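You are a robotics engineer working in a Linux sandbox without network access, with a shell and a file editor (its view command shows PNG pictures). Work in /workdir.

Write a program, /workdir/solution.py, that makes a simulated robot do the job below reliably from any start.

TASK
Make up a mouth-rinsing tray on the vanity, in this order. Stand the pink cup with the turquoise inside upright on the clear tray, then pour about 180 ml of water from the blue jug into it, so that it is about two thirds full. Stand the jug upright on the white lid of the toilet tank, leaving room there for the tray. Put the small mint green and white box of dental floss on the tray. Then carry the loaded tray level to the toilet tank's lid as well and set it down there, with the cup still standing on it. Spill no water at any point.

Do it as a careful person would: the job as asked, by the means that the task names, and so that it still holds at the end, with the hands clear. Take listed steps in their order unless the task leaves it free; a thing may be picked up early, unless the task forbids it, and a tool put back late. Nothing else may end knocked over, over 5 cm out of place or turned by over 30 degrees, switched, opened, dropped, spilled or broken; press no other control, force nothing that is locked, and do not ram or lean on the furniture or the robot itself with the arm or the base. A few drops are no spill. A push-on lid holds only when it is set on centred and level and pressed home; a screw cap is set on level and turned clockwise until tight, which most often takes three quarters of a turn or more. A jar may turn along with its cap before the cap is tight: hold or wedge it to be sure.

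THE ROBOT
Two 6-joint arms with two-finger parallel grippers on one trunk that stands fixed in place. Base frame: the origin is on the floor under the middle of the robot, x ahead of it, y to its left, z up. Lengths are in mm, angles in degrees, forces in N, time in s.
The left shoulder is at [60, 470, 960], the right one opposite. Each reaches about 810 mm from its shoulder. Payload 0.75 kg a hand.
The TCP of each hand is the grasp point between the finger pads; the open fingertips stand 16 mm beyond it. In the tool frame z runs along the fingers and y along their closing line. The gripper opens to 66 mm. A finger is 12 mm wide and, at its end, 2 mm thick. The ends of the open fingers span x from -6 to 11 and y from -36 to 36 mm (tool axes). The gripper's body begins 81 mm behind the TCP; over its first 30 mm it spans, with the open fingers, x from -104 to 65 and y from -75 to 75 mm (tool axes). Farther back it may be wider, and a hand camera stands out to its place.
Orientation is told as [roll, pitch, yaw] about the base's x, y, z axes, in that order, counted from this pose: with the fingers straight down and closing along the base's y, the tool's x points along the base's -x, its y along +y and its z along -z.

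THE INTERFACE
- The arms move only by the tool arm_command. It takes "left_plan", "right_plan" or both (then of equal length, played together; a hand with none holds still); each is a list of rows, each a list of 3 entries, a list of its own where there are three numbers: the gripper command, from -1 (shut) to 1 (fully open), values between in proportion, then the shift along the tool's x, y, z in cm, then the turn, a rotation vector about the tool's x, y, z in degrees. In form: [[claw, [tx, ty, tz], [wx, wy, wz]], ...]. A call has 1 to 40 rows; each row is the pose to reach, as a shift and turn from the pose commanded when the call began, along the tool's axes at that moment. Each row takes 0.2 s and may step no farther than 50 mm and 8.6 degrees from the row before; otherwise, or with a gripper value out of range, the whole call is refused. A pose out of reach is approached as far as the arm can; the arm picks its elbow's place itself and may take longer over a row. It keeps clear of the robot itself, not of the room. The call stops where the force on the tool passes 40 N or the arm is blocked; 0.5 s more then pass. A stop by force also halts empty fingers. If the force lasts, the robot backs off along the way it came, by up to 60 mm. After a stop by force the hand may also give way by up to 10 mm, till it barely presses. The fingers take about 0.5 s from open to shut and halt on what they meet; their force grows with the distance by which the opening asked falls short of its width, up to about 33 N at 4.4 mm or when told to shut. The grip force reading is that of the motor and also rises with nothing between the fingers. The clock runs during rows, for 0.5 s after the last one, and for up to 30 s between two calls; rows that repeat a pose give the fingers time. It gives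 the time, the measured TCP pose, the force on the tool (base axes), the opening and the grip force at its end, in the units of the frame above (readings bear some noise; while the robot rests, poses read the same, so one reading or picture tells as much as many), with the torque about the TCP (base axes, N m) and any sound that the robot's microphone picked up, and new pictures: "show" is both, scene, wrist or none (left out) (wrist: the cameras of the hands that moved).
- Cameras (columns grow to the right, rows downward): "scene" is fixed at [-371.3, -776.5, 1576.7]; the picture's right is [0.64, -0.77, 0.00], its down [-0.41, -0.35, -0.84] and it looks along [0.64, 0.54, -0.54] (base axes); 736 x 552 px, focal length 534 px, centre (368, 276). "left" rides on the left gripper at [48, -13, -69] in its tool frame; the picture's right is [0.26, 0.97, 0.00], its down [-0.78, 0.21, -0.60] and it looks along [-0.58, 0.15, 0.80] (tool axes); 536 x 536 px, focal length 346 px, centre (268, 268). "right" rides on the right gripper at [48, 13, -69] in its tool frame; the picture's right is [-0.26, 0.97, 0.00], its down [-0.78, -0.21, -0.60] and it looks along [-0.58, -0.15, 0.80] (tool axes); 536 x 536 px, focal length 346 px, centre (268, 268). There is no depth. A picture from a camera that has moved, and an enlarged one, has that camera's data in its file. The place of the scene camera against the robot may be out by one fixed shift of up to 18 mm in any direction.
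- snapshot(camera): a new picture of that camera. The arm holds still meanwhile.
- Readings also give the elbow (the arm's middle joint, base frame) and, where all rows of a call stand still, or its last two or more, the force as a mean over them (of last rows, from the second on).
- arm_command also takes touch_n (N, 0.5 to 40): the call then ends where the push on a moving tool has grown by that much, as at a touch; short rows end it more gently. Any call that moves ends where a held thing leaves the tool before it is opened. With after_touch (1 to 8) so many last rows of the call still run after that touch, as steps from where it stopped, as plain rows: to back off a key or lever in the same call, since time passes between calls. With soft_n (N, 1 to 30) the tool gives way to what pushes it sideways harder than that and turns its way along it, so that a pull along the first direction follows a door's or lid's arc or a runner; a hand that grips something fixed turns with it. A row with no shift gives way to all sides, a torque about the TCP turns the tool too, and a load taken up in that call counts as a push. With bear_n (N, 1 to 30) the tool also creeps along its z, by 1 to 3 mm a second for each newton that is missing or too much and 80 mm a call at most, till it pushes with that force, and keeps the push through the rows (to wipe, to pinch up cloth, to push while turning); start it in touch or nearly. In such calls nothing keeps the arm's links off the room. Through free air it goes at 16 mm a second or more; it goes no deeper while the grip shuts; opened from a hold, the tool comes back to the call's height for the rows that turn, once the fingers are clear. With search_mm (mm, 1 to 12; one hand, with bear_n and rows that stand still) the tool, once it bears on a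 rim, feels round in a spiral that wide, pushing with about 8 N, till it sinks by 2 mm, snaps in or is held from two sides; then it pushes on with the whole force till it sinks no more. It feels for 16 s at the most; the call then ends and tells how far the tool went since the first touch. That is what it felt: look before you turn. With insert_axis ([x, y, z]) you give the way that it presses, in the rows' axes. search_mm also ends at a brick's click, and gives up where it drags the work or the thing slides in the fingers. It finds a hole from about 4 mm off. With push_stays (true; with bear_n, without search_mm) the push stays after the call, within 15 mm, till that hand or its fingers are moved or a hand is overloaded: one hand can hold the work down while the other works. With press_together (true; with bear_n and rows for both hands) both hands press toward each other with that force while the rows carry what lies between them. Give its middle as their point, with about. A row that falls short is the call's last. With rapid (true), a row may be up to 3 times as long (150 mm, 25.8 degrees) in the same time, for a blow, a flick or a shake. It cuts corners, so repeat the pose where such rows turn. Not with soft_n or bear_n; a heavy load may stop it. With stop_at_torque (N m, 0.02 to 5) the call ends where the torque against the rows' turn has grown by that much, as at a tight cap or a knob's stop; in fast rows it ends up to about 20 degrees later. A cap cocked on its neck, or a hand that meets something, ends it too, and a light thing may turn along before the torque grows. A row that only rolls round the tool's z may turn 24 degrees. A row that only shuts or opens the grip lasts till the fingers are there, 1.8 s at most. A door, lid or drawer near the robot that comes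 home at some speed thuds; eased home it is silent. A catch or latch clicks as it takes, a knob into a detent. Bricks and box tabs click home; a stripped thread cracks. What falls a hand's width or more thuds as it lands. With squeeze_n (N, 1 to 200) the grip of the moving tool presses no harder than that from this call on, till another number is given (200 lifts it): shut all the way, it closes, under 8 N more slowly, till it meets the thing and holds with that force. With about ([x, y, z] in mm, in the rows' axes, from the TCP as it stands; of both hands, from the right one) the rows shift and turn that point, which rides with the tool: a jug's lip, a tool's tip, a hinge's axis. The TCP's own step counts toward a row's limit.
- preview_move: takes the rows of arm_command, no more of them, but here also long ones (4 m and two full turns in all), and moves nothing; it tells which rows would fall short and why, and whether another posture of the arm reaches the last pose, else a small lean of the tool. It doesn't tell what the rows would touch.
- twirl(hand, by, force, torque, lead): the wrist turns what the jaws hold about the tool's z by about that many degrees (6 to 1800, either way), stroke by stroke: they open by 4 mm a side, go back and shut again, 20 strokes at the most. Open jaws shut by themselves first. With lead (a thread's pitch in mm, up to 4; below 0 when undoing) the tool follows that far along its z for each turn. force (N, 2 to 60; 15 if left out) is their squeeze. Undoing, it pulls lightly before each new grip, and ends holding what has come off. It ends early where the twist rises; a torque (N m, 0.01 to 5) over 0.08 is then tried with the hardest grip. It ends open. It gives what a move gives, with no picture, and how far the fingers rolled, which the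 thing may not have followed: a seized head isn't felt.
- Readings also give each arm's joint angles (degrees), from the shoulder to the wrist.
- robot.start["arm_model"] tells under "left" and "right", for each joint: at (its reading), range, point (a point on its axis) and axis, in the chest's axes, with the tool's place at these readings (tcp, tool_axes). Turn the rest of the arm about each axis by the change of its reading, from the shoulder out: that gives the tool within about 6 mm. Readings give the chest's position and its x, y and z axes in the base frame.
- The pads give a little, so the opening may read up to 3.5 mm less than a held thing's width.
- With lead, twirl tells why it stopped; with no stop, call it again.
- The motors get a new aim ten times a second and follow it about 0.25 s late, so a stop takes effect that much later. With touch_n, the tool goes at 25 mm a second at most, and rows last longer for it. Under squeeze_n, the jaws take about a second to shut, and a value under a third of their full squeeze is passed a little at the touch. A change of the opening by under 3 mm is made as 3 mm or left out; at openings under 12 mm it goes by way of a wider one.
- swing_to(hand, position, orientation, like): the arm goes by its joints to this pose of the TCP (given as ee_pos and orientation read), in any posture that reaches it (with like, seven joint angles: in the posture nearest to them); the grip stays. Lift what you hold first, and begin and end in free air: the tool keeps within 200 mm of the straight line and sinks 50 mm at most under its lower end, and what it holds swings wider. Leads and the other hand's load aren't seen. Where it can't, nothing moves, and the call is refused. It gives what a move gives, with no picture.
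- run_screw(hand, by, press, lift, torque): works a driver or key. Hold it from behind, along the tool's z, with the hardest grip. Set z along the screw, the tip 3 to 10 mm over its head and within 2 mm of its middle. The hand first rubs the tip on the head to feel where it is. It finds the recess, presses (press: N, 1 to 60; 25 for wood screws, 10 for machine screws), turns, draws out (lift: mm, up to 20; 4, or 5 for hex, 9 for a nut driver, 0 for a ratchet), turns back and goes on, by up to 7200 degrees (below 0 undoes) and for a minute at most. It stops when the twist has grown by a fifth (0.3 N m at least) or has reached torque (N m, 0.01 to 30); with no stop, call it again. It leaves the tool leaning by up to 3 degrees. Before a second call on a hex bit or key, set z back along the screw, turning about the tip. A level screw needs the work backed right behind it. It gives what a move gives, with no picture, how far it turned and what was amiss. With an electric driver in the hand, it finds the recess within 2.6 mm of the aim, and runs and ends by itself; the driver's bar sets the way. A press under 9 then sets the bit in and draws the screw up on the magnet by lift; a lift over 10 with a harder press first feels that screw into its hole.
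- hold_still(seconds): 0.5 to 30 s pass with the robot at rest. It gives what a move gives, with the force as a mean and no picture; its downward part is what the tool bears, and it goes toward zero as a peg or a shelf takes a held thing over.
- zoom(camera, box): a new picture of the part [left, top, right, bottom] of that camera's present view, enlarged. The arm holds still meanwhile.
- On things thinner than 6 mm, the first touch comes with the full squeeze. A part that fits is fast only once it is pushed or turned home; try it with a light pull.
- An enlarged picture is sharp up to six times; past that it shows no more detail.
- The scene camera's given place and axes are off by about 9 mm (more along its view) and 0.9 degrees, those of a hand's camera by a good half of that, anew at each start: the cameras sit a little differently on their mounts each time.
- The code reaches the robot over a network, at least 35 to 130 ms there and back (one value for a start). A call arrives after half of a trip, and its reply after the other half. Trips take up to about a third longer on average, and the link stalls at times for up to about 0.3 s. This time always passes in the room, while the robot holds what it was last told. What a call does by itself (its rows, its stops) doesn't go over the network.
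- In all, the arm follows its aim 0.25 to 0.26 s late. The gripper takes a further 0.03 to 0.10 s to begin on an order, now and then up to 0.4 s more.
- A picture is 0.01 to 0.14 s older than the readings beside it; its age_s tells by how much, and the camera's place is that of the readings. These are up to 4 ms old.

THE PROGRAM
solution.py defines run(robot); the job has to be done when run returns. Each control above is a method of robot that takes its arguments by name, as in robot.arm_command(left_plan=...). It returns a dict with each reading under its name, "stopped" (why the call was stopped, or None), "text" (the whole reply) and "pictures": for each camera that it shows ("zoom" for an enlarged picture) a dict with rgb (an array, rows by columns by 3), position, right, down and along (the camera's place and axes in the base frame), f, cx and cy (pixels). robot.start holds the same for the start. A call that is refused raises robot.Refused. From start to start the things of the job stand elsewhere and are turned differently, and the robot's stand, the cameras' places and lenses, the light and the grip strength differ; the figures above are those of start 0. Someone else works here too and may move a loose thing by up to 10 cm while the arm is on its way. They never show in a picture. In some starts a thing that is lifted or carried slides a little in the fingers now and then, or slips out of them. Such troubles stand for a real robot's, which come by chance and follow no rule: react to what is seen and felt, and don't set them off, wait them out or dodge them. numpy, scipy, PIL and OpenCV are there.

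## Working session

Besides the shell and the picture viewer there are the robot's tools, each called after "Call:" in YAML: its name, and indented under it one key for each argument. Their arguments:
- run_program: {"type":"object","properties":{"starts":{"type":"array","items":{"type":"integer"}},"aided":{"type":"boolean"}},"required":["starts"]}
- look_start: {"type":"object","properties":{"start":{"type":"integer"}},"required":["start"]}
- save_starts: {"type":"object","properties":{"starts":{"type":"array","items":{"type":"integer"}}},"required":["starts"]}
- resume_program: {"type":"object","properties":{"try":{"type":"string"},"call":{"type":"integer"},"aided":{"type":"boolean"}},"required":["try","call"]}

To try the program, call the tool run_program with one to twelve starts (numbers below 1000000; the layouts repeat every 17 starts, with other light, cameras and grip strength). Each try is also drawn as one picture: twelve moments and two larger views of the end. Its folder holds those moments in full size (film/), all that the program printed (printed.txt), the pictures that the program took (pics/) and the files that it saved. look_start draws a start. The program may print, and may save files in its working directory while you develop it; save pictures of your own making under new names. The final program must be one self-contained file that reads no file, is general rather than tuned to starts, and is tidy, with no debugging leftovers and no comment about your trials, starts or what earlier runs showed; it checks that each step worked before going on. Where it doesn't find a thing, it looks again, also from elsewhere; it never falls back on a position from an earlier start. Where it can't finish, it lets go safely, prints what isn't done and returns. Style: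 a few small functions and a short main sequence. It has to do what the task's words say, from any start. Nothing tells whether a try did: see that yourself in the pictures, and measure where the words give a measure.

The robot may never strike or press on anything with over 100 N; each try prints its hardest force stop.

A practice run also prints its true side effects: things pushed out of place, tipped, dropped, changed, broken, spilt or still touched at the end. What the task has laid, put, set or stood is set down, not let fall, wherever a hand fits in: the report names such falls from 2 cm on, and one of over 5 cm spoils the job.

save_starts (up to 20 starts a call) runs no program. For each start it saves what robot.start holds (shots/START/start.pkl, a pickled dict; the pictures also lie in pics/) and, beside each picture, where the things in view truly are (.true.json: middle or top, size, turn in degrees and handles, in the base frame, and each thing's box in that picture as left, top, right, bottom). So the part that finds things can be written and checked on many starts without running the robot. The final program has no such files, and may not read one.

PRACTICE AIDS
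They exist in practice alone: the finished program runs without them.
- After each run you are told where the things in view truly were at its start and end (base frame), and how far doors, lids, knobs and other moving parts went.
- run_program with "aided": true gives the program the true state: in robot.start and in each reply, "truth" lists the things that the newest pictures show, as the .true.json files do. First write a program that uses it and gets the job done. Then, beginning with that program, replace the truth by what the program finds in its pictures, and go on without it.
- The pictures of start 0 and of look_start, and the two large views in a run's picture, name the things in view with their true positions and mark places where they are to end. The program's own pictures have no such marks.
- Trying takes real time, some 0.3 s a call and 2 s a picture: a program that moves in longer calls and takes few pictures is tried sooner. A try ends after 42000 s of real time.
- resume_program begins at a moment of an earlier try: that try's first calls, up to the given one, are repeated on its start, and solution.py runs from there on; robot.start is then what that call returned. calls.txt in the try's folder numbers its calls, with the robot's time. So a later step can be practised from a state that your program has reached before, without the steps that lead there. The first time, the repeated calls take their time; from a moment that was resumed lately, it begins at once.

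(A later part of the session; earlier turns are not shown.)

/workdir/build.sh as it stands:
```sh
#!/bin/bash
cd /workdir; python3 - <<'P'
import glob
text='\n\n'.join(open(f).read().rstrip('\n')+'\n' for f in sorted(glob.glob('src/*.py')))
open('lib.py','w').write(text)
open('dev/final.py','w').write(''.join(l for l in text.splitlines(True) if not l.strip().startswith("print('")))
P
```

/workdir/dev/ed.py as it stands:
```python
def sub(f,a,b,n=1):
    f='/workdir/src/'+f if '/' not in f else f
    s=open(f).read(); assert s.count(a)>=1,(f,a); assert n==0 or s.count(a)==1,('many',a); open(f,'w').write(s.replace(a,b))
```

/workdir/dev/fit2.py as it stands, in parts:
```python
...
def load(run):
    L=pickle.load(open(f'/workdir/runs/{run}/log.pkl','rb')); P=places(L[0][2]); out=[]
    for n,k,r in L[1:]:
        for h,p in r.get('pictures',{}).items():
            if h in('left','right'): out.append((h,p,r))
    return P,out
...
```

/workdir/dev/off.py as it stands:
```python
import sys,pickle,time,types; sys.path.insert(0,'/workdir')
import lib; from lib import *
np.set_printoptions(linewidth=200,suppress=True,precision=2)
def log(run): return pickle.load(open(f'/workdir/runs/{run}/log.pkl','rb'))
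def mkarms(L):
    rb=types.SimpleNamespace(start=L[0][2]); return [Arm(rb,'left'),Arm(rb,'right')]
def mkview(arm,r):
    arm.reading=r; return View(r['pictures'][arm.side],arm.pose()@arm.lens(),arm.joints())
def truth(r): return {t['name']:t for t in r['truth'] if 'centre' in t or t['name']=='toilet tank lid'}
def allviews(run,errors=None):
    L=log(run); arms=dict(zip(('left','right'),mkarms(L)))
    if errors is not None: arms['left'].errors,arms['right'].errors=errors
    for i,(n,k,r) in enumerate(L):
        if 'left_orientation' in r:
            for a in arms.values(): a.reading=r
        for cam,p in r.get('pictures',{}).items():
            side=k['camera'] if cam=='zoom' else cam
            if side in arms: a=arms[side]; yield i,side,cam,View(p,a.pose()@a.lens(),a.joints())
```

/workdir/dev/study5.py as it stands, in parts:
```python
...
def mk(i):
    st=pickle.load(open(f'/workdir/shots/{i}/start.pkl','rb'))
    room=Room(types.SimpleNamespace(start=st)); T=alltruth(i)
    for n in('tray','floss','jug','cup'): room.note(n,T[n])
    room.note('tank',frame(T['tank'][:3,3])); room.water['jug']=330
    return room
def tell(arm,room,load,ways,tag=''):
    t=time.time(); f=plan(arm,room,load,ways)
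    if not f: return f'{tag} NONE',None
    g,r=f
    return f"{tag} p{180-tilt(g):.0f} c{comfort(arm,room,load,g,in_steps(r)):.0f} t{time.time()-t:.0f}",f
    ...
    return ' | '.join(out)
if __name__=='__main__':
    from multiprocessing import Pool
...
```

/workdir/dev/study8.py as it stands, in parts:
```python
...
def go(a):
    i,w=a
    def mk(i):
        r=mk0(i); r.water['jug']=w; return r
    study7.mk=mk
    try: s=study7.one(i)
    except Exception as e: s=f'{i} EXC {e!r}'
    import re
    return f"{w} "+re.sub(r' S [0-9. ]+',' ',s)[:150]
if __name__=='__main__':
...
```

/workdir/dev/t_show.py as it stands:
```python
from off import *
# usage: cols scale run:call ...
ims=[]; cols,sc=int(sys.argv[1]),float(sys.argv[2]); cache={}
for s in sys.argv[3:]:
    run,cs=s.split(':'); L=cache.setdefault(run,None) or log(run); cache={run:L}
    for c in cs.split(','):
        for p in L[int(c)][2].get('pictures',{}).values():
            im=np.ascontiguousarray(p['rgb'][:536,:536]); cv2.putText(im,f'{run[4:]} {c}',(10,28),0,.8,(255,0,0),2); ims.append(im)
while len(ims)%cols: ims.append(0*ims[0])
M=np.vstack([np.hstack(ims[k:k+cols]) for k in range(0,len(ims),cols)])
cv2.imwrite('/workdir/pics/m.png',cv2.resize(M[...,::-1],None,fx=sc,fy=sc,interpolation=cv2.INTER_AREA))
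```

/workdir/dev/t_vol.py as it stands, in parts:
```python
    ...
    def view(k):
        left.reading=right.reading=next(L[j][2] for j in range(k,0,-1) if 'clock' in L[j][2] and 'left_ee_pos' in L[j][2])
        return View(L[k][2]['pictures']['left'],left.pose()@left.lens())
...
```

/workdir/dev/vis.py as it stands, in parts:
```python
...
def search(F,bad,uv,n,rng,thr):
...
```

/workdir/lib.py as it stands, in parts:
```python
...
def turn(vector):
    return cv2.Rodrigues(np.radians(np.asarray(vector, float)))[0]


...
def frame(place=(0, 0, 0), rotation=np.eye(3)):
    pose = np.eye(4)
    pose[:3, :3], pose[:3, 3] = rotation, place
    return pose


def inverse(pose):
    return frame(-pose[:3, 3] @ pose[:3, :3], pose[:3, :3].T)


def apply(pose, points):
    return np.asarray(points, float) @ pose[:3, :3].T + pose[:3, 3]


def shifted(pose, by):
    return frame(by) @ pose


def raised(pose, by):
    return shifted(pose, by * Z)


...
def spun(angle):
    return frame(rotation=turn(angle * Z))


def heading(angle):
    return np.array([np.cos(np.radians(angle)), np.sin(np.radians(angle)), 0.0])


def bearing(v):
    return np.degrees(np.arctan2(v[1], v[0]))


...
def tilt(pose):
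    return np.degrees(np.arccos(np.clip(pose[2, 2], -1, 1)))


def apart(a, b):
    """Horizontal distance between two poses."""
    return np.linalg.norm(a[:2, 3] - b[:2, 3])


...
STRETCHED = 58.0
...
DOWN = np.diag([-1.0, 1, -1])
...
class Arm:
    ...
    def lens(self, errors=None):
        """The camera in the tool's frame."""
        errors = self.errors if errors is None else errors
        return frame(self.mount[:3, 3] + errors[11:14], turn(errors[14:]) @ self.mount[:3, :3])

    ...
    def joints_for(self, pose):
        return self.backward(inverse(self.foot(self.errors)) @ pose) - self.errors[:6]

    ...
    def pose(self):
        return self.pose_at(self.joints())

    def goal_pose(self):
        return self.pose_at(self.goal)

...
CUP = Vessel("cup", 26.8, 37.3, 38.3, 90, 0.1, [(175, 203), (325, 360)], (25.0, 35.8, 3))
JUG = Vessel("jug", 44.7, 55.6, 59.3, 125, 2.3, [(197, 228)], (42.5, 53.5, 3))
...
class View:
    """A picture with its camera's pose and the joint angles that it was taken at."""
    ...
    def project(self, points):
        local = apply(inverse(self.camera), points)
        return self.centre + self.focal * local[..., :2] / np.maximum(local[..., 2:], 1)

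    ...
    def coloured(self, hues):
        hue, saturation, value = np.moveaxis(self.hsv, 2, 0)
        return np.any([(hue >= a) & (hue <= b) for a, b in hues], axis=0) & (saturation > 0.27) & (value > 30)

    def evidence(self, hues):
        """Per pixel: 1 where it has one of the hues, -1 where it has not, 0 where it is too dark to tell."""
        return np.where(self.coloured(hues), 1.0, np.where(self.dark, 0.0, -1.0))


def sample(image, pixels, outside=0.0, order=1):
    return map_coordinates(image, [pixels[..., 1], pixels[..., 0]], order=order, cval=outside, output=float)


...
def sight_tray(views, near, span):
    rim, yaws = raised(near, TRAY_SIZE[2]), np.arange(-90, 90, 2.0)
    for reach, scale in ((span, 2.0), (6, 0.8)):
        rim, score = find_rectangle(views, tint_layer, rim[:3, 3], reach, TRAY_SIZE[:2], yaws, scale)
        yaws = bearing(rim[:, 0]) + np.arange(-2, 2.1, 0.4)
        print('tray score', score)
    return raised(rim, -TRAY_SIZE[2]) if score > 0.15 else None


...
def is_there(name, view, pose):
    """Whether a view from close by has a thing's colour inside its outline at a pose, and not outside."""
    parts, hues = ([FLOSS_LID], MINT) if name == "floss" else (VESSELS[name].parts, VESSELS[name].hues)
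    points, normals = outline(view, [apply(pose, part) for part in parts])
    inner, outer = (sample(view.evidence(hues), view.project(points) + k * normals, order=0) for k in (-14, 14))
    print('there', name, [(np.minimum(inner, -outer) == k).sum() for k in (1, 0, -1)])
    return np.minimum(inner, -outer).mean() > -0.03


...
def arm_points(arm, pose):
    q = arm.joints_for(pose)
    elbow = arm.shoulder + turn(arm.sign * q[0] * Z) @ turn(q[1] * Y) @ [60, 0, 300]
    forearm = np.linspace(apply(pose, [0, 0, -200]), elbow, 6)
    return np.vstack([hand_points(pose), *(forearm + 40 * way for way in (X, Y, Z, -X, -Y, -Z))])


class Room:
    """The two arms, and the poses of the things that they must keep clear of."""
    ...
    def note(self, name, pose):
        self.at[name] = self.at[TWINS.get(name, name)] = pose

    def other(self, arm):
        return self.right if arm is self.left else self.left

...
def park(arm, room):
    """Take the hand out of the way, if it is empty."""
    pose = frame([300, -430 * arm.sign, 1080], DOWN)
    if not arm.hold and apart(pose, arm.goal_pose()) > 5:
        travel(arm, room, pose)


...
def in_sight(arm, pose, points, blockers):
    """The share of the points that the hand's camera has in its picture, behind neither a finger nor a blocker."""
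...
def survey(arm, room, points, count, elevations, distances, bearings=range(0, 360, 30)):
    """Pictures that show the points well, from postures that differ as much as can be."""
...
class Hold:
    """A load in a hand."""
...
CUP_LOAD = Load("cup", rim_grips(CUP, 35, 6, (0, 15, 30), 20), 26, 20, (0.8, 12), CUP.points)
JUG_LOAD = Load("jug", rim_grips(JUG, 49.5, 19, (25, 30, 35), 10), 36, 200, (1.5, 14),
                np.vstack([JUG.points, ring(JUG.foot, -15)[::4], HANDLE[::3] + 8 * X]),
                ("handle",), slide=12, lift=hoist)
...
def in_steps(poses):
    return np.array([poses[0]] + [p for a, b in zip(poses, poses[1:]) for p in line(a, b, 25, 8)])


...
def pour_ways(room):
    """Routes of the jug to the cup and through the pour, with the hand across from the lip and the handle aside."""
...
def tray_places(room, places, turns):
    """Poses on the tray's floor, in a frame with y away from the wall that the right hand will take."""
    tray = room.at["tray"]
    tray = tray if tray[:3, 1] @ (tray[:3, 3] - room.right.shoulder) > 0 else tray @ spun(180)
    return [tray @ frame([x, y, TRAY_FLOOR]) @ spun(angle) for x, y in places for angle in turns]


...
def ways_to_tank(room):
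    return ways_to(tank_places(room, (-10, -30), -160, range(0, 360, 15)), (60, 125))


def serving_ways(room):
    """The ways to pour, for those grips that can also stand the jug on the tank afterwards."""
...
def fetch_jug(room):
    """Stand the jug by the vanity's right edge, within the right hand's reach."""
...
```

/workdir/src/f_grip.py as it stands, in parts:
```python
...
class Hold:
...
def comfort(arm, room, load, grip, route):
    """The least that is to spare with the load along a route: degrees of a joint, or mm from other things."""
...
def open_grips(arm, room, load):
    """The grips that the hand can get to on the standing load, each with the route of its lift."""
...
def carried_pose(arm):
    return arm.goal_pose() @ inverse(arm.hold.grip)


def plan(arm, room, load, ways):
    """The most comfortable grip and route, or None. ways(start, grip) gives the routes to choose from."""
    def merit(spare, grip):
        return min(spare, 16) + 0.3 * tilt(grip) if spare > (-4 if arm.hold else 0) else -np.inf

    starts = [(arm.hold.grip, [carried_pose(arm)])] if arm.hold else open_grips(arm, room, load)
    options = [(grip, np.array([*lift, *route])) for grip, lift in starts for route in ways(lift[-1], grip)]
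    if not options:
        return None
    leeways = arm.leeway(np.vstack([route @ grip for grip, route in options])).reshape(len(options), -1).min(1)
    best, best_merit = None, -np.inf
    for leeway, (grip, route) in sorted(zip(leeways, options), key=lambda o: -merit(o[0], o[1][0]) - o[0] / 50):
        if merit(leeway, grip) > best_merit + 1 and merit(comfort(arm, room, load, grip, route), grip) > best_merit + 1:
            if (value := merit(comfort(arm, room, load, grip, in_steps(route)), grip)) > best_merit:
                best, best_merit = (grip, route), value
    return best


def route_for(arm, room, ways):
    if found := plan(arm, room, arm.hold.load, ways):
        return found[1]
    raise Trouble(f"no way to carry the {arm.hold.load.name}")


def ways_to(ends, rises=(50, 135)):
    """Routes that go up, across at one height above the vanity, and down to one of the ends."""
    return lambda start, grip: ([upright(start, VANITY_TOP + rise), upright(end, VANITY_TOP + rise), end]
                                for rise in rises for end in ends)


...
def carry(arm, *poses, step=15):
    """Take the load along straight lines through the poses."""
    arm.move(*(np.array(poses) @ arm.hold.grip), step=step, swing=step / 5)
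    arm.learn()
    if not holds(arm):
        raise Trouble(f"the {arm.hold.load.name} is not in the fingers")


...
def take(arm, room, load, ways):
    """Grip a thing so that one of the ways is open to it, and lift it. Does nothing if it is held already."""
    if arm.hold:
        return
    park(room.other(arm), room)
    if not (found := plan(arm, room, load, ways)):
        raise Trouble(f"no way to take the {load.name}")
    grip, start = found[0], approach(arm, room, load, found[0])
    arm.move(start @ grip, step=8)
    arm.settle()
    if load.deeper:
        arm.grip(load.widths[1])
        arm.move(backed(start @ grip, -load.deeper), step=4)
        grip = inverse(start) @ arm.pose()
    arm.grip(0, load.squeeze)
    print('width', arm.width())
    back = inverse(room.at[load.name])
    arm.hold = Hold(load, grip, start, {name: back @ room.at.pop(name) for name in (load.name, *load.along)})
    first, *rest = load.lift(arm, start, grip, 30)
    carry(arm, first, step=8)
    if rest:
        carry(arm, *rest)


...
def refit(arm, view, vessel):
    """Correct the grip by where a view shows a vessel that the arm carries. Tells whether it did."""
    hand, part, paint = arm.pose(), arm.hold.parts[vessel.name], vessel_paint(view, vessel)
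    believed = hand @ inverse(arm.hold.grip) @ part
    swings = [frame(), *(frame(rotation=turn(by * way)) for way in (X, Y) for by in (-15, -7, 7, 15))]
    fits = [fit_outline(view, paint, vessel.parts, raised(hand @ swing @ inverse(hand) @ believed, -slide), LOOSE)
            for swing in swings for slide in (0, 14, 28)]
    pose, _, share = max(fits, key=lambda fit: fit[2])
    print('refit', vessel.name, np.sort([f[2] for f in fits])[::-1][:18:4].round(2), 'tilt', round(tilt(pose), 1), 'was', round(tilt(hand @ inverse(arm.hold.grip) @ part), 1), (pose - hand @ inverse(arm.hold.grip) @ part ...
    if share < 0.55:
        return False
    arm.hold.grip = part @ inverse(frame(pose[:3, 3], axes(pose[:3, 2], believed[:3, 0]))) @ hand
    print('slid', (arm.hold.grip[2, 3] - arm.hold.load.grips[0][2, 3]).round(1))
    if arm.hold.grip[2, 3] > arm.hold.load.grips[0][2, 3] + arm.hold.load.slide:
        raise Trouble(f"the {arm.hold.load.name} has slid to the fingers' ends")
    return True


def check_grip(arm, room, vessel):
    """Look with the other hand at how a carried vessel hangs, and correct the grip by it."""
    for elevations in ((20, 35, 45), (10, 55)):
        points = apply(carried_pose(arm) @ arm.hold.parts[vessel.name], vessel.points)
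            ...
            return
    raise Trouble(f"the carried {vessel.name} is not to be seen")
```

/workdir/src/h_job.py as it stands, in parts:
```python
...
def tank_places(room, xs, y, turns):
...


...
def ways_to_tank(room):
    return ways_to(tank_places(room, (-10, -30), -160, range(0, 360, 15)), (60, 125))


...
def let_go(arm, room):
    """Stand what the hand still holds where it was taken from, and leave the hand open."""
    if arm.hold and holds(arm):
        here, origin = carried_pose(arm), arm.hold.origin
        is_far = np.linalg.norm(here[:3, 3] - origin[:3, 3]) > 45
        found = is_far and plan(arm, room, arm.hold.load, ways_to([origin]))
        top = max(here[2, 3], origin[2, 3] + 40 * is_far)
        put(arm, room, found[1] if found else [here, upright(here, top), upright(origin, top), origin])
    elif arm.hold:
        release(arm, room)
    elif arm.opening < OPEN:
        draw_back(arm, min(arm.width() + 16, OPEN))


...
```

```bash
cd /workdir && for d in runs/036*; do echo -n "${d: -4} "; grep 'there' $d/notes.txt | sed -E 's/np.int64//g; s/[(),]//g; s/.*there ([a-z]+) \[(.*)\]/\1 \2/' | awk '{printf "%s%.2f ",substr($1,1,1),($2-$4)/($2+$3+$4)}'; echo; done; grep -h -B3 -A3 'Trouble' runs/036_start1166/notes.txt | cut -c1-120; grep -h misfit runs/036*/notes.txt | tr '\n' ' '; grep -h 'tray score' runs/036_start11[2-6]*/notes.txt | awk '{print substr($NF,1,4)}' | sort | head -8 | tr '\n' ' '
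python3 - <<'E'
import sys; sys.path.insert(0,'dev')
from ed import sub
sub('f_grip.py','''    leeways = arm.leeway(np.vstack([route @ grip for grip, route in options])).reshape(len(options), -1).min(1)
    best, best_merit = None, -np.inf
    for leeway, (grip, route) in sorted(zip(leeways, options), key=lambda o: -merit(o[0], o[1][0]) - o[0] / 50):
        if merit(leeway, grip) > best_merit + 1 and merit(comfort(arm, room, load, grip, route), grip) > best_merit + 1:
''','''    leeways = arm.leeway(np.vstack([route @ grip for grip, route in options])).reshape(len(options), -1)
    hopes = np.array([merit(least, grip) for least, (grip, _) in zip(leeways.min(1), options)])
    best, best_merit = None, -np.inf
    for k in np.argsort(-hopes - leeways[:, -1] / 10):
        grip, route = options[k]
        if hopes[k] > best_merit + 1 and merit(comfort(arm, room, load, grip, route), grip) > best_merit + 1:
''')
sub('f_grip.py','''    first, *rest = load.lift(arm, start, grip, 30)
    carry(arm, first, step=8)
    if rest:
        carry(arm, *rest)
''','''    lift(arm, room)


def lift(arm, room):
    """Lift the load a little, make sure that it has come along, and lift on."""
    hold, grip = arm.hold, arm.hold.grip
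    first, *rest = hold.load.lift(arm, hold.origin, grip, 30)
    carry(arm, first, step=8)
    if hold.load.name == "jug":     # its rim may catch on the fingertips, so that the opening alone does not tell
        check_grip(arm, room, JUG)
        park(room.other(arm), room)
        hold.grip = grip            # the arm keeps to the way that it has the strength for
    if rest:
        carry(arm, *rest)
''')
sub('f_grip.py','''    starts = [(arm.hold.grip, [carried_pose(arm)])] if arm.hold else open_grips(arm, room, load)
    options = [(grip, np.array([*lift, *route])) for grip, lift in starts for route in ways(lift[-1], grip)]''',
'''    starts = [(arm.hold.grip, [carried_pose(arm)])] if arm.hold else open_grips(arm, room, load)
    options = [(grip, np.array([*rise, *route])) for grip, rise in starts for route in ways(rise[-1], grip)]''')
sub('f_grip.py','for slide in (0, 14, 28)]','for slide in (0, 14, 28, 42)]')
sub('h_job.py','''    return ways_to(tank_places(room, (-10, -30), -160, range(0, 360, 15)), (60, 125))
''','''    """Routes of the jug to the far end of the tank's lid. They slope down to it, as the arm reaches farther low down."""
    ways = ways_to(tank_places(room, (-10, -25, -40), -160, range(0, 360, 15)), (60, 125))
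    return lambda start, grip: ([up, shifted(over, -110 * X), raised(end, 50), end] for up, over, end in ways(start, grip))
''')
sub('h_job.py','''        found = is_far and plan(arm, room, arm.hold.load, ways_to([origin]))
        top = max(here[2, 3], origin[2, 3] + 40 * is_far)
''','''        plans = (plan(arm, room, arm.hold.load, ways_to([origin @ spun(angle)])) for angle in (0, -30, 30, -60, 60))
        found = is_far and next(filter(None, plans), None)
        top = max(here[2, 3], origin[2, 3] + 110 * is_far)
''')
E
./build.sh; python3 dev/study7.py | sed 's/FETCH[^|]*|//' | sed -E 's/S [0-9. ]+//' | cut -c1-170
```

```text
1121 c0.74 j0.45 c0.97 c0.78 c0.68 c0.59 c0.62 f1.00 c0.23 
1129 c0.81 j0.47 c0.95 c0.95 c0.68 c0.51 c0.51 f1.00 c0.22 
1133 c0.80 j0.45 c0.98 c0.98 c0.86 c0.91 c0.91 f0.89 c0.20 
1135 c0.70 j-0.03 c0.97 c0.92 c0.63 c0.65 c0.68 f1.00 c0.09 
1143 c0.81 j0.25 c0.97 c0.71 c0.40 c0.40 c0.40 f0.82 c0.06 
1156 c0.63 j0.24 c1.00 c0.74 c0.25 c0.25 c0.25 f1.00 c0.20 
1166 c0.71 j0.26 c0.94 c0.76 c0.26 c0.31 c0.31 f0.90 c0.20 
1174 c0.74 j0.12 
1185 c0.63 j0.33 j0.08 c0.94 c0.54 c0.29 c0.26 c0.29 
1188 c0.73 j0.62 j0.26 c1.00 c0.55 c0.27 c0.24 c0.21 f1.00 c0.19 
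[47 165s] note floss [251.1 253.7 780. ] -13 
[47 165s] STEP stand_cup real 400s
[49 171s] approach cup 6.960963026248521 None
[49 171s] Trouble: the cup is not where it was seen
[49 171s] STEP recover real 421s
[55 195s] tray score 0.36853541561120895
[55 195s] tray score 0.3531683558253002
[31 94s] misfit 2.0155946542769274 [30 78s] misfit 1.7946100884970562 [31 94s] misfit 1.6421587115914282 [31 94s] misfit 2.458352178779645 [31 95s] misfit 2.603278420354983 [30 88s] misfit 95.48666266561095 [59 194s] misfit 2.6739064973686455 [30 91s] misfit 1.5566048787856592 [31 97s] misfit 1.6680724451267874 [31 95s] misfit 2.1130255146357726 [30 89s] misfit 1.944281418085245 0.17 0.17 0.18 0.19 0.19 0.20 0.20 0.21 0 | right t0 p30 at162 c11 q[43.32 61.86] | stow p30 c11 t0 q[39.59 81.39] t6
1 | right t0 p25 at-89 c9 q[42.78 61.28] | stow p25 c11 t0 q[39.47 79.85] t5
2 | right t0 p25 at150 c12 q[41.34 63.95] | stow p25 c12 t0 q[40.58 77.74] t9
3 | right t0 p25 at-89 c9 q[42.78 61.28] | stow p25 c11 t0 q[39.47 79.85] t5
4 | right t0 p35 at145 c9 q[44.05 62.36] | stow p35 c11 t0 q[37.97 86.65] t5
5 | right t0 p25 at-89 c9 q[42.78 61.28] | stow p25 c11 t0 q[39.47 79.85] t5
6 | right t0 p25 at-89 c9 q[42.78 61.28] | stow p25 c11 t0 q[39.47 79.85] t5
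7 | right t0 p35 at-74 c4 q[47.73 55.41] | stow p35 c11 t0 q[39.87 82.95] t4
8 | right t0 p25 at146 c10 q[38.   70.04] | stow p25 c11 t0 q[40.23 78.39] t9
9 | right t0 p25 at-89 c9 q[42.78 61.28] | stow p25 c11 t0 q[39.47 79.85] t5
10 | right t0 p30 at158 c10 q[38.   71.67] | stow p30 c11 t0 q[40.84 78.99] t8
11 | right t0 p35 at-74 c4 q[47.73 55.41] | stow p35 c11 t0 q[39.87 82.95] t4
12 |  to [496.   3.] hb 140 | right t0 p30 at171 c11 q[41.6  65.06] | stow p30 c11 t0 q[45.53 69.91] t13
13 | right t0 p35 at-74 c5 q[47.66 55.56] | stow p35 c11 t0 q[46.17 70.63] t2
14 |  to [491.   3.] hb 114 | right t0 p25 at167 c10 q[42.48 61.83] | stow p25 c11 t0 q[38.79 81.14] t26
15 |  to [541.   3.] hb -94 | right t0 p35 at155 c6 q[46.93 56.92] | stow p35 c11 t0 q[45.52 71.91] t11
16 | right t0 p35 at-74 c4 q[47.73 55.41] | stow p35 c11 t0 q[39.87 82.95] t4
```

```bash
cd /workdir && python3 - <<'E'
import sys; sys.path.insert(0,'dev')
from ed import sub
sub('h_job.py','''    """Routes of the jug to the far end of the tank's lid. They slope down to it, as the arm reaches farther low down."""
    ways = ways_to(tank_places(room, (-10, -25, -40), -160, range(0, 360, 15)), (60, 125))
    return lambda start, grip: ([up, shifted(over, -110 * X), raised(end, 50), end] for up, over, end in ways(start, grip))
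''','''    """Routes of the jug to the far end of the tank's lid. They slope down, as the arm reaches farther when low."""
    ways = ways_to(tank_places(room, (-10, -30), -160, range(0, 360, 15)), (60, 125))
    return lambda start, grip: ([up, shifted(over, -110 * X), raised(end, 50), end]
                                for up, over, end in ways(start, grip))
''')
sub('d_find.py','''if score > 0.15 else None''','''if score > (0.08 if apart(rim, near) < 6 else 0.15) else None''')
sub('d_find.py','''    inner, outer = (sample(view.evidence(hues), view.project(points) + k * normals, order=0) for k in (-14, 14))
''','''    margins = 7 * view.focal * normals / apply(inverse(view.camera), points)[:, 2:].clip(50)
    inner, outer = (sample(view.evidence(hues), view.project(points) + k * margins, order=0) for k in (-1, 1))
''')
sub('d_find.py','''[(np.minimum(inner, -outer) == k).sum() for k in (1, 0, -1)]''','''round(np.minimum(inner, -outer).mean(), 2)''')
E
./build.sh; cat > dev/t_there.py <<'E'
import pickle,sys,re,types,glob
sys.path[:0]=['/workdir','/workdir/dev']
from lib import *
import lib
got=[]; lib.print=lambda *a:got.append(a[-1])
np.set_printoptions(precision=2,suppress=True,linewidth=200)
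def val(n,v,p): is_there(n,v,p); return got[-1]
num=lambda s:np.array(re.findall(r'-?\d+\.\d*',s),float)
for d in sorted(glob.glob('runs/036*')):
    N=open(d+'/notes.txt').read().splitlines(); L=pickle.load(open(d+'/log.pkl','rb')); E=pickle.load(open(d+'/extra.pkl','rb')).get('errors')
    room=Room(types.SimpleNamespace(start=L[0][2])); room.left.errors,room.right.errors=E; at={}; out=[]
    for i,l in enumerate(N):
        if m:=re.search(r'note (\w+) \[(.*)\] (-?\d+)',l): at[m[1]]=frame(num(m[2]))@spun(int(m[3]))
        if (m:=re.search(r'there (\w+)',l)) and ('approach' in N[i-1] or 'pour' in N[i+1]):
            n=m[1]; p=shifted(at[n],num(N[i-1].split('[')[2])) if 'approach' in N[i-1] else at[n]; c=int(l[1:].split()[0]); side=L[c][1]['camera']; arm=getattr(room,side); arm.reading=L[c-1][2]
            v=View(L[c][2]['pictures'][side],arm.pose()@arm.lens())
            out.append(f"{n[0]} {val(n,v,p):.2f}/"+','.join(f"{max(val(n,v,shifted(p,r*heading(a))) for a in range(0,360,45)):.2f}" for r in (30,60,100)))
    print(d[-4:],'  '.join(out))
E
python3 dev/t_there.py
```

```text
1121 c 0.68/-0.13,-0.13,0.00  j 0.38/-0.24,-0.28,-0.20  c 0.54/-0.35,-0.65,-0.71  f 1.00/-0.41,0.00,0.00  c 0.21/0.02,-0.02,0.00
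1129 c 0.81/-0.26,-0.16,0.00  j 0.41/-0.26,-0.25,-0.16  c 0.49/-0.43,-0.54,-0.64  f 1.00/-0.46,0.00,0.00  c 0.21/0.00,0.00,0.00
1133 c 0.78/-0.54,-0.27,0.00  j 0.38/-0.26,-0.26,-0.14  c 0.88/-0.36,-0.53,-0.20  f 0.98/-0.52,0.00,0.00  c 0.19/-0.01,-0.07,0.00
1135 c 0.74/-0.08,-0.16,0.00  j -0.02/-0.28,-0.25,-0.15  c 0.71/-0.59,-0.69,-0.65  f 1.00/-0.61,-0.36,0.00  c 0.09/-0.08,-0.02,0.00
1143 c 0.79/-0.26,-0.22,0.00  j 0.24/0.00,-0.06,-0.00  c 0.44/-0.71,-0.74,-0.94  f 0.89/-0.46,0.00,0.00  c 0.04/-0.08,-0.02,0.00
1156 c 0.64/-0.09,-0.08,0.00  j 0.23/0.01,-0.02,0.00  c 0.30/-0.71,-0.71,-0.76  f 1.00/-0.43,0.00,0.00  c 0.20/0.01,-0.01,0.00
1166 c 0.68/-0.14,-0.12,0.00  j 0.28/-0.03,-0.08,-0.00  c 0.32/-0.68,-0.80,-0.82  f 1.00/-0.64,0.00,0.00  c 0.19/-0.02,-0.02,0.00
1174 c 0.68/-0.35,-0.21,0.00  j 0.12/0.00,-0.00,0.00
1185 c 0.62/-0.31,-0.19,0.00  j 0.32/-0.12,-0.30,-0.21  j 0.07/-0.15,-0.11,-0.00  c 0.30/-0.54,-0.56,-0.69
1188 c 0.70/-0.37,-0.30,-0.05  j 0.60/-0.27,-0.26,-0.21  j 0.26/-0.12,-0.08,-0.00  c 0.32/-0.51,-0.62,-0.59  f 0.99/-0.41,0.00,0.00  c 0.19/-0.01,-0.07,0.00
```

```bash
cd /workdir && grep -n 'there' runs/036_start1135/notes.txt runs/036_start1143/notes.txt runs/036_start1185/notes.txt | grep -E 'jug|\[(19|2)' | cut -c1-110; python3 dev/t_show.py 4 0.7 036_start1135:99,211 036_start1143:195 036_start1185:134
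```

```text
runs/036_start1135/notes.txt:38:[99 315s] there jug [np.int64(78), np.int64(101), np.int64(85)]
runs/036_start1135/notes.txt:90:[213 646s] there cup [np.int64(69), np.int64(166), np.int64(44)]
runs/036_start1143/notes.txt:38:[98 317s] there jug [np.int64(94), np.int64(230), np.int64(11)]
runs/036_start1143/notes.txt:88:[196 605s] there cup [np.int64(65), np.int64(157), np.int64(50)]
runs/036_start1185/notes.txt:69:[106 346s] there jug [np.int64(101), np.int64(155), np.int64(12)]
runs/036_start1185/notes.txt:82:[134 423s] there jug [np.int64(63), np.int64(202), np.int64(38)]
```

View /workdir/pics/m.png

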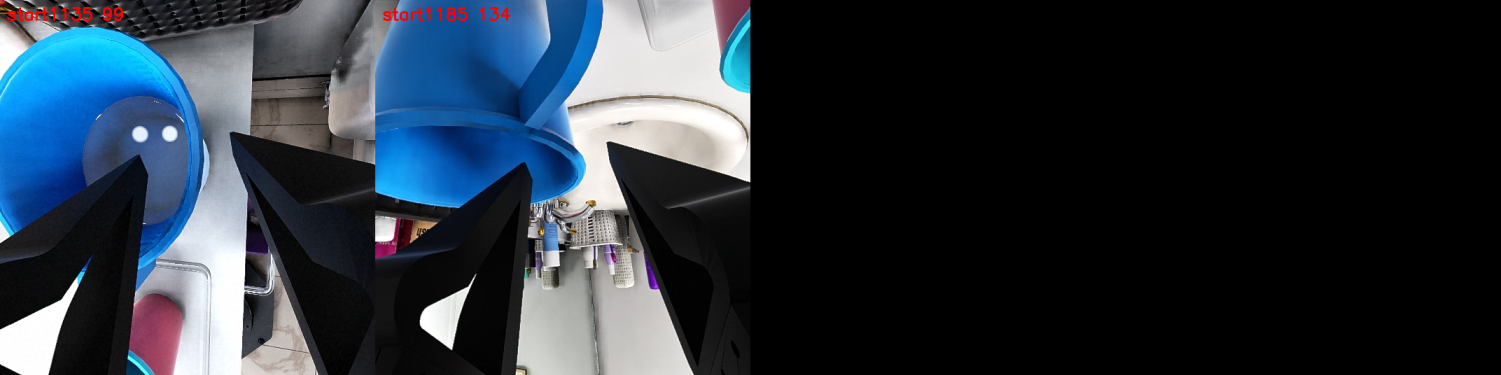

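```bash
cd /workdir && cat > dev/t_ev.py <<'E'
import pickle,sys
sys.path[:0]=['/workdir']
from lib import *
ims=[]
for s,c,V in ((1135,99,JUG),(1135,213,CUP),(1143,196,CUP),(1185,134,JUG)):
    L=pickle.load(open(f'runs/036_start{s}/log.pkl','rb')); p=list(L[c][2]['pictures'].values())[0]; v=View(p,np.eye(4))
    e=((v.evidence(V.hues)+1)*127).astype(np.uint8); ims.append(np.vstack([p['rgb'],np.dstack([e]*3)]))
cv2.imwrite('pics/m.png',cv2.resize(np.hstack(ims)[...,::-1],None,fx=.7,fy=.7))
E
python3 dev/t_ev.py
```

```text
(no output)
```

View /workdir/pics/m.png

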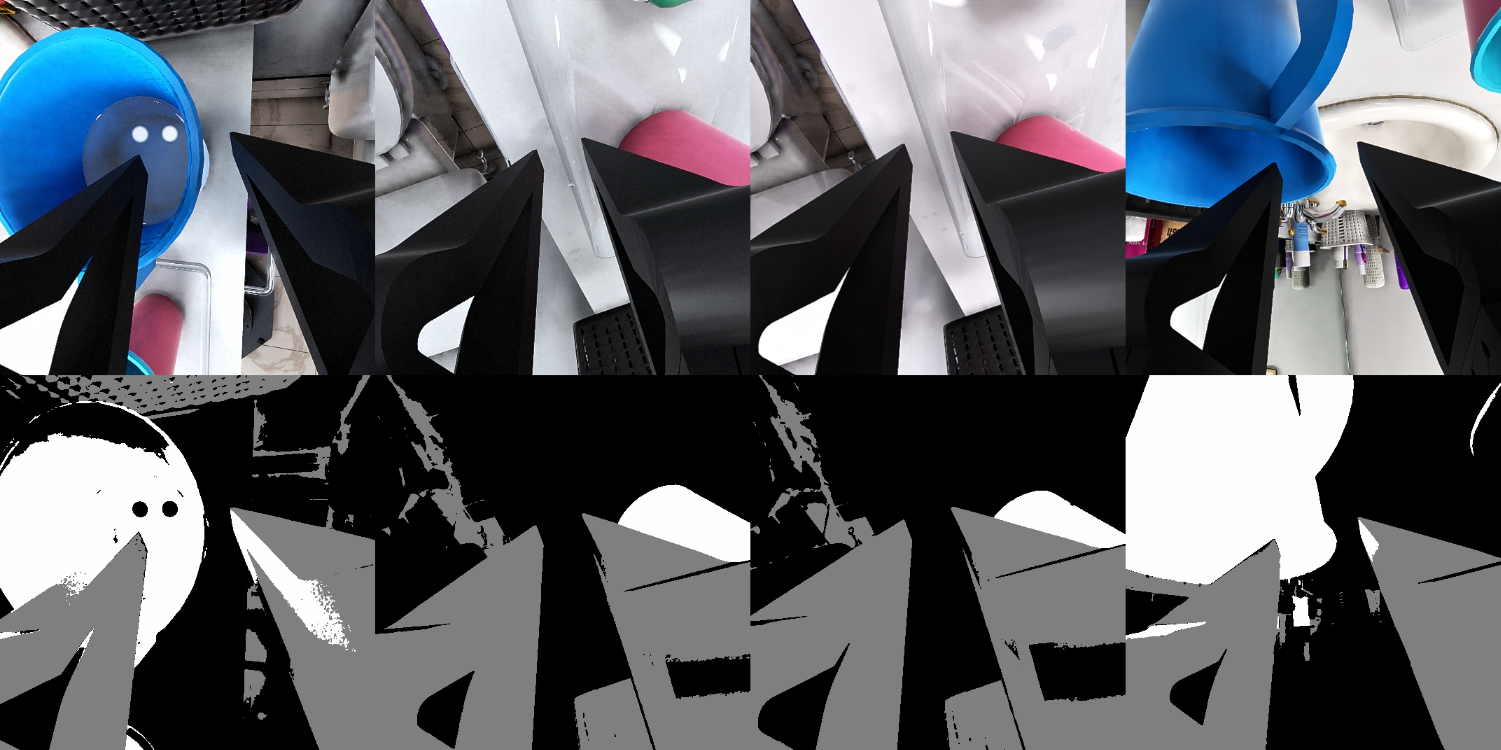

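```bash
cd /workdir && python3 - <<'E'
import sys; sys.path.insert(0,'dev')
from ed import sub
sub('d_find.py','''    inner, outer = (sample(view.evidence(hues), view.project(points) + k * margins, order=0) for k in (-1, 1))
    print('there', name, round(np.minimum(inner, -outer).mean(), 2))
    return np.minimum(inner, -outer).mean() > -0.03
''','''    evidence = np.where(view.coloured(np.add(hues, (-12, 12))), 1.0, -1.0 * (view.hsv[..., 2] > 120))
    inner, outer = (sample(evidence, view.project(points) + k * margins, order=0) for k in (-1, 1))
    print('there', name, round(np.minimum(inner, -outer.clip(-1, 0.4)).mean(), 2))
    return np.minimum(inner, -outer.clip(-1, 0.4)).mean() > 0.01
''')
E
./build.sh; python3 dev/t_there.py
cat > dev/t_early.py <<'E'
import sys; sys.path[:0]=['/workdir/dev']
from study5 import *
import lib
lib.print=lambda *a:None
class Fake:
    def arm_command(s,**k): return dict(stopped=None,text='')
def early(room,arm,load,f):
    g,r=f; other=room.other(arm); keep=dict(room.at)
    for a in(arm,other): a.robot=Fake()
    other.goal=other.joints_for(frame([300,-430*other.sign,1080],DOWN))
    arm.hold=Hold(load,g,0,{'jug':frame()}); arm.goal=arm.joints_for(r[1]@g); del room.at['jug'],room.at['handle']
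    P=apply(r[1],JUG.points); other.look=lambda:round(in_sight(other,other.goal_pose(),P,arm_points(arm,arm.goal_pose())),2)
    out=[]
    for e in((20,35,45),(10,55)):
        try: out.append(survey(other,room,P,1,e,(260,320))); park(other,room)
        except Trouble as t: out.append(str(t))
    s=str(np.array(out[0]+out[1])*100)
    if load is JUG_LOAD:
        arm.goal=arm.joints_for(r[15]@g)
        for piv in (0,4,12):
            d=g[:3,1]*np.sign(np.cross(g[:3,2],-Z)@g[:3,1]); arm.hold.grip=frame(g[:3,3],turn(piv*d)@g[:3,:3]); arm.goal=arm.joints_for(r[15]@g)
            p=plan(arm,room,load,pour_ways(room))
            if not p: s+=' NOPOUR'; continue
            s+=f" | pour tw{bearing(p[1][-1][:,2]):.0f} q{arm.joints_for(p[1][-1]@p[0])[1:3]} c{comfort(arm,room,load,p[0],in_steps(p[1])):.0f}"
            arm.goal=arm.joints_for(p[1][3]@p[0]); p=plan(arm,room,load,ways_to_tank(room))
            s+=f" stow c{comfort(arm,room,load,p[0],in_steps(p[1])):.0f} q{arm.joints_for(p[1]@p[0])[:,2].min():.0f}" if p else ' NOSTOW'
    arm.hold=None; room.at=keep
    return s
def one(i):
    room=mk(i); room.water['jug']=355; left,right=room.left,room.right; out=[str(i)]
    s,f=tell(left,room,CUP_LOAD,ways_to(tray_places(room,[(35,7)],range(0,360,20))),'cup'); room.note('cup',f[1][-1])
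    f=plan(right,room,JUG_LOAD,serving_ways(room))
    if not f:
        def take(arm,room,load,ways):
            f=plan(arm,room,load,ways); out.append('FETCH '+early(room,arm,load,f)); arm.hold=Hold(load,f[0],0,{}); arm.goal=arm.joints_for(f[1][1]@f[0])
        def put(arm,room,route): arm.hold=None; room.note('jug',route[-1])
        lib.take,lib.put=take,put
        lib.fetch_jug(room)
        f=plan(right,room,JUG_LOAD,serving_ways(room))
    return ' '.join(out+[early(room,right,JUG_LOAD,f)])
if __name__=='__main__':
    from multiprocessing import Pool
    for r in Pool(2).imap(one,map(int,sys.argv[1:]) if sys.argv[1:] else range(17)): print(r)
E
python3 dev/t_early.py
```

```text
1121 c 0.62/-0.05,-0.10,0.00  j 0.33/-0.14,-0.11,-0.06  c 0.51/0.03,0.10,-0.09  f 0.93/-0.41,0.00,0.00  c 0.22/0.09,0.03,0.00
1129 c 0.68/-0.05,-0.12,0.00  j 0.25/-0.09,-0.10,-0.07  c 0.46/-0.01,0.06,-0.13  f 0.94/-0.41,0.00,0.00  c 0.21/0.05,0.00,0.00
1133 c 0.78/-0.19,-0.23,0.00  j 0.29/-0.13,-0.10,-0.10  c 0.75/-0.13,-0.42,-0.18  f 0.69/-0.49,0.00,0.00  c 0.23/0.08,0.01,0.00
1135 c 0.59/0.06,-0.02,0.00  j 0.33/-0.09,-0.12,-0.10  c 0.63/-0.18,-0.39,-0.46  f 0.96/-0.26,-0.27,0.00  c 0.24/0.07,0.01,0.00
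1143 c 0.80/-0.06,-0.20,0.00  j 0.24/0.12,-0.03,-0.00  c 0.51/-0.31,-0.34,-0.22  f 0.78/-0.35,0.00,0.00  c 0.23/0.10,0.04,0.00
1156 c 0.51/0.05,-0.01,0.00  j 0.24/0.05,-0.01,-0.00  c 0.37/-0.29,-0.37,-0.21  f 0.93/-0.14,0.00,0.00  c 0.20/0.05,0.00,0.00
1166 c 0.70/0.07,0.00,0.00  j 0.24/0.02,-0.04,-0.00  c 0.55/-0.30,-0.41,-0.24  f 0.99/-0.43,0.00,0.00  c 0.22/0.07,0.01,0.00
1174 c 0.62/-0.24,-0.16,0.00  j 0.09/0.01,-0.00,0.00
1185 c 0.51/-0.19,-0.07,0.00  j 0.29/0.04,-0.12,-0.10  j 0.12/-0.07,-0.05,-0.00  c 0.35/-0.10,-0.11,-0.05
1188 c 0.65/-0.25,-0.21,-0.05  j 0.44/-0.10,-0.12,-0.12  j 0.21/-0.04,-0.03,-0.00  c 0.38/-0.08,-0.17,-0.13  f 0.99/-0.37,0.00,0.00  c 0.21/0.06,0.00,0.00
0 [88. 76.] | pour tw0 q[49. 56.] c11 stow c11 q76 | pour tw0 q[54. 52.] c11 stow c11 q73 | pour tw-45 q[32. 91.] c1 stow c8 q48
1 [85. 92.] | pour tw135 q[38. 79.] c9 stow c11 q74 | pour tw120 q[49. 57.] c9 stow c11 q70 | pour tw135 q[44. 65.] c6 stow c6 q63
2 [82. 67.] | pour tw-60 q[ 19. 117.] c12 stow c12 q55 | pour tw-45 q[ 24. 106.] c10 stow c11 q66 | pour tw135 q[54. 40.] c-4 stow c-4 q60
3 [85. 92.] | pour tw135 q[33. 90.] c9 stow c11 q74 | pour tw135 q[34. 86.] c9 stow c9 q70 | pour tw120 q[45. 62.] c8 stow c11 q63
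4 [82. 64.] | pour tw-45 q[34. 95.] c9 stow c11 q57 | pour tw-15 q[47. 61.] c10 stow c11 q75 | pour tw-30 q[43. 67.] c-2 stow c4 q44
5 [85. 92.] | pour tw135 q[38. 79.] c9 stow c11 q74 | pour tw120 q[49. 57.] c9 stow c11 q70 | pour tw135 q[44. 65.] c6 stow c6 q63
6 [85. 92.] | pour tw135 q[38. 79.] c9 stow c11 q74 | pour tw120 q[49. 57.] c9 stow c11 q70 | pour tw135 q[44. 65.] c6 stow c6 q63
7 [86. 82.] | pour tw135 q[45. 72.] c4 stow c11 q83 | pour tw135 q[46. 68.] c4 stow c11 q80 | pour tw135 q[50. 57.] c4 stow c11 q76
8 [81. 65.] | pour tw-15 q[42. 67.] c10 stow c11 q73 | pour tw-15 q[45. 66.] c10 stow c11 q69 NOPOUR
9 [85. 92.] | pour tw135 q[38. 79.] c9 stow c11 q74 | pour tw120 q[49. 57.] c9 stow c11 q70 | pour tw135 q[44. 65.] c6 stow c6 q63
10 [83. 75.] | pour tw0 q[44. 59.] c11 stow c11 q77 | pour tw0 q[47. 59.] c11 stow c11 q73 NOPOUR
11 [86. 82.] | pour tw135 q[45. 72.] c4 stow c11 q83 | pour tw135 q[46. 68.] c4 stow c11 q80 | pour tw135 q[50. 57.] c4 stow c11 q76
12 FETCH [85. 86.] [86. 88.] | pour tw-15 q[46. 62.] c11 stow c11 q64 | pour tw-15 q[50. 60.] c11 stow c11 q59 | pour tw-30 q[44. 68.] c2 stow c9 q49
13 [86. 86.] | pour tw135 q[39. 83.] c5 stow c11 q65 | pour tw135 q[40. 79.] c5 stow c11 q60 | pour tw135 q[43. 71.] c5 stow c9 q49
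14 FETCH [86. 89.] [88. 92.] | pour tw-15 q[51. 57.] c10 stow c11 q72 | pour tw-15 q[53. 51.] c10 stow c11 q67 NOPOUR
15 FETCH [86. 88.] [85. 88.] | pour tw-30 q[43. 68.] c6 stow c11 q59 | pour tw-30 q[46. 63.] c6 stow c11 q52 | pour tw-30 q[51. 56.] c2 stow c6 q46
16 [86. 82.] | pour tw135 q[45. 72.] c4 stow c11 q83 | pour tw135 q[46. 68.] c4 stow c11 q80 | pour tw135 q[50. 57.] c4 stow c11 q76
```

```bash
cd /workdir && python3 - <<'E'
import sys,re; sys.path.insert(0,'dev')
from ed import sub
s=open('src/f_grip.py').read()
a=s.index('def plan('); b=s.index('def route_for')
s=s[:a]+'''def plan(arm, room, load, ways):
    """The most comfortable grip and route, or None. ways(start, grip) gives the routes to choose from.

    Steep grips are preferred, and routes that do not end with the arm stretched.
    """
    def merit(spare):
        return np.where(spare > (-4 if arm.hold else 0), np.minimum(spare, 16) + liking, -np.inf)

    starts = [(arm.hold.grip, [carried_pose(arm)])] if arm.hold else open_grips(arm, room, load)
    options = [(grip, np.array([*rise, *route])) for grip, rise in starts for route in ways(rise[-1], grip)]
    if not options:
        return None
    hands = np.array([route @ grip for grip, route in options])
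    strain = np.maximum(STRETCHED + 4 - arm.joints_for(hands[:, -1])[:, 2], 0)
    liking = 0.3 * np.array([tilt(grip) for grip, _ in options]) - 0.4 * strain
    leeways = arm.leeway(np.vstack(hands)).reshape(len(options), -1)
    hopes, best, best_merit = merit(leeways.min(1)), None, -np.inf
    for k in np.argsort(-hopes - leeways[:, -1] / 10):
        grip, route = options[k]
        if hopes[k] > best_merit + 1 and merit(comfort(arm, room, load, grip, route))[k] > best_merit + 1:
            if (value := merit(comfort(arm, room, load, grip, in_steps(route)))[k]) > best_merit:
                best, best_merit = options[k], value
    return best


'''+s[b:]
open('src/f_grip.py','w').write(s)
sub('/workdir/dev/t_early.py',"""            if not p: s+=' NOPOUR'; continue""","""            if piv==12: s+=' BACK '+str([a for a in (0,-30,30,-60,60) if plan(arm,room,load,ways_to([r[0]@spun(a)]))])
            if not p:
                R=[np.array([carried_pose(arm),*w]) for w in pour_ways(room)(carried_pose(arm),arm.hold.grip)]; w=max(R,key=lambda w:arm.leeway(w[2:]@arm.hold.grip).min())
                s+=f' NOPOUR {arm.leeway(w@arm.hold.grip)} {arm.joints_for(w[1]@arm.hold.grip)}'; continue""")
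E
./build.sh; python3 dev/t_early.py 0 1 2 3 4 7 8 10 12 13 14 15
```

```text
0 [82. 74.] | pour tw-15 q[37. 73.] c11 stow c11 q78 | pour tw-15 q[40. 75.] c11 stow c11 q75 BACK [0, 30] | pour tw-45 q[30. 91.] c-3 stow c5 q45
1 [85. 92.] | pour tw135 q[38. 79.] c9 stow c11 q74 | pour tw135 q[40. 75.] c8 stow c9 q70 BACK [0] | pour tw135 q[44. 65.] c6 stow c6 q63
2 [82. 67.] | pour tw-60 q[ 19. 117.] c12 stow c12 q55 | pour tw-45 q[ 24. 106.] c10 stow c11 q66 BACK [30, 60] | pour tw135 q[54. 40.] c-4 stow c-4 q60
3 [85. 92.] | pour tw135 q[33. 90.] c9 stow c11 q74 | pour tw135 q[34. 86.] c9 stow c9 q70 BACK [0] | pour tw120 q[45. 62.] c8 stow c11 q63
4 [82. 64.] | pour tw-45 q[34. 95.] c9 stow c11 q57 | pour tw-15 q[49. 64.] c10 stow c11 q77 BACK [] | pour tw-30 q[43. 67.] c-2 stow c4 q44
7 [86. 82.] | pour tw135 q[45. 72.] c4 stow c11 q83 | pour tw135 q[46. 68.] c4 stow c11 q80 BACK [] | pour tw135 q[50. 57.] c4 stow c11 q76
8 [81. 65.] | pour tw-15 q[42. 67.] c10 stow c11 q73 | pour tw-15 q[45. 66.] c10 stow c11 q69 BACK [0, 30, 60] NOPOUR [19. 10. 30. 31. 34. 35. 34. 28.] [ 53.  41.  50.  -1.  75. -18.]
10 [83. 75.] | pour tw0 q[45. 64.] c11 stow c11 q77 | pour tw-60 q[ 22. 112.] c10 stow c11 q57 BACK [0, 30, 60] NOPOUR [21. 15. 39. 40. 42. 42. 39. 33.] [ 53.  39.  55.   6.  68. -34.]
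12 FETCH [85. 86.] [86. 88.] | pour tw-15 q[46. 62.] c11 stow c11 q64 | pour tw-30 q[41. 77.] c9 stow c11 q59 BACK [] | pour tw-30 q[44. 68.] c2 stow c9 q49
13 [86. 86.] | pour tw135 q[39. 83.] c5 stow c11 q65 | pour tw135 q[40. 79.] c5 stow c11 q60 BACK [] | pour tw135 q[43. 71.] c5 stow c9 q49
14 FETCH [86. 89.] [88. 90.] | pour tw-15 q[49. 63.] c11 stow c11 q77 | pour tw-30 q[42. 75.] c9 stow c11 q59 BACK [] | pour tw-30 q[45. 66.] c-2 stow c5 q45
15 FETCH [86. 88.] [85. 88.] | pour tw-30 q[43. 68.] c6 stow c11 q59 | pour tw-30 q[46. 63.] c6 stow c11 q52 BACK [] | pour tw-30 q[51. 56.] c2 stow c6 q46
```

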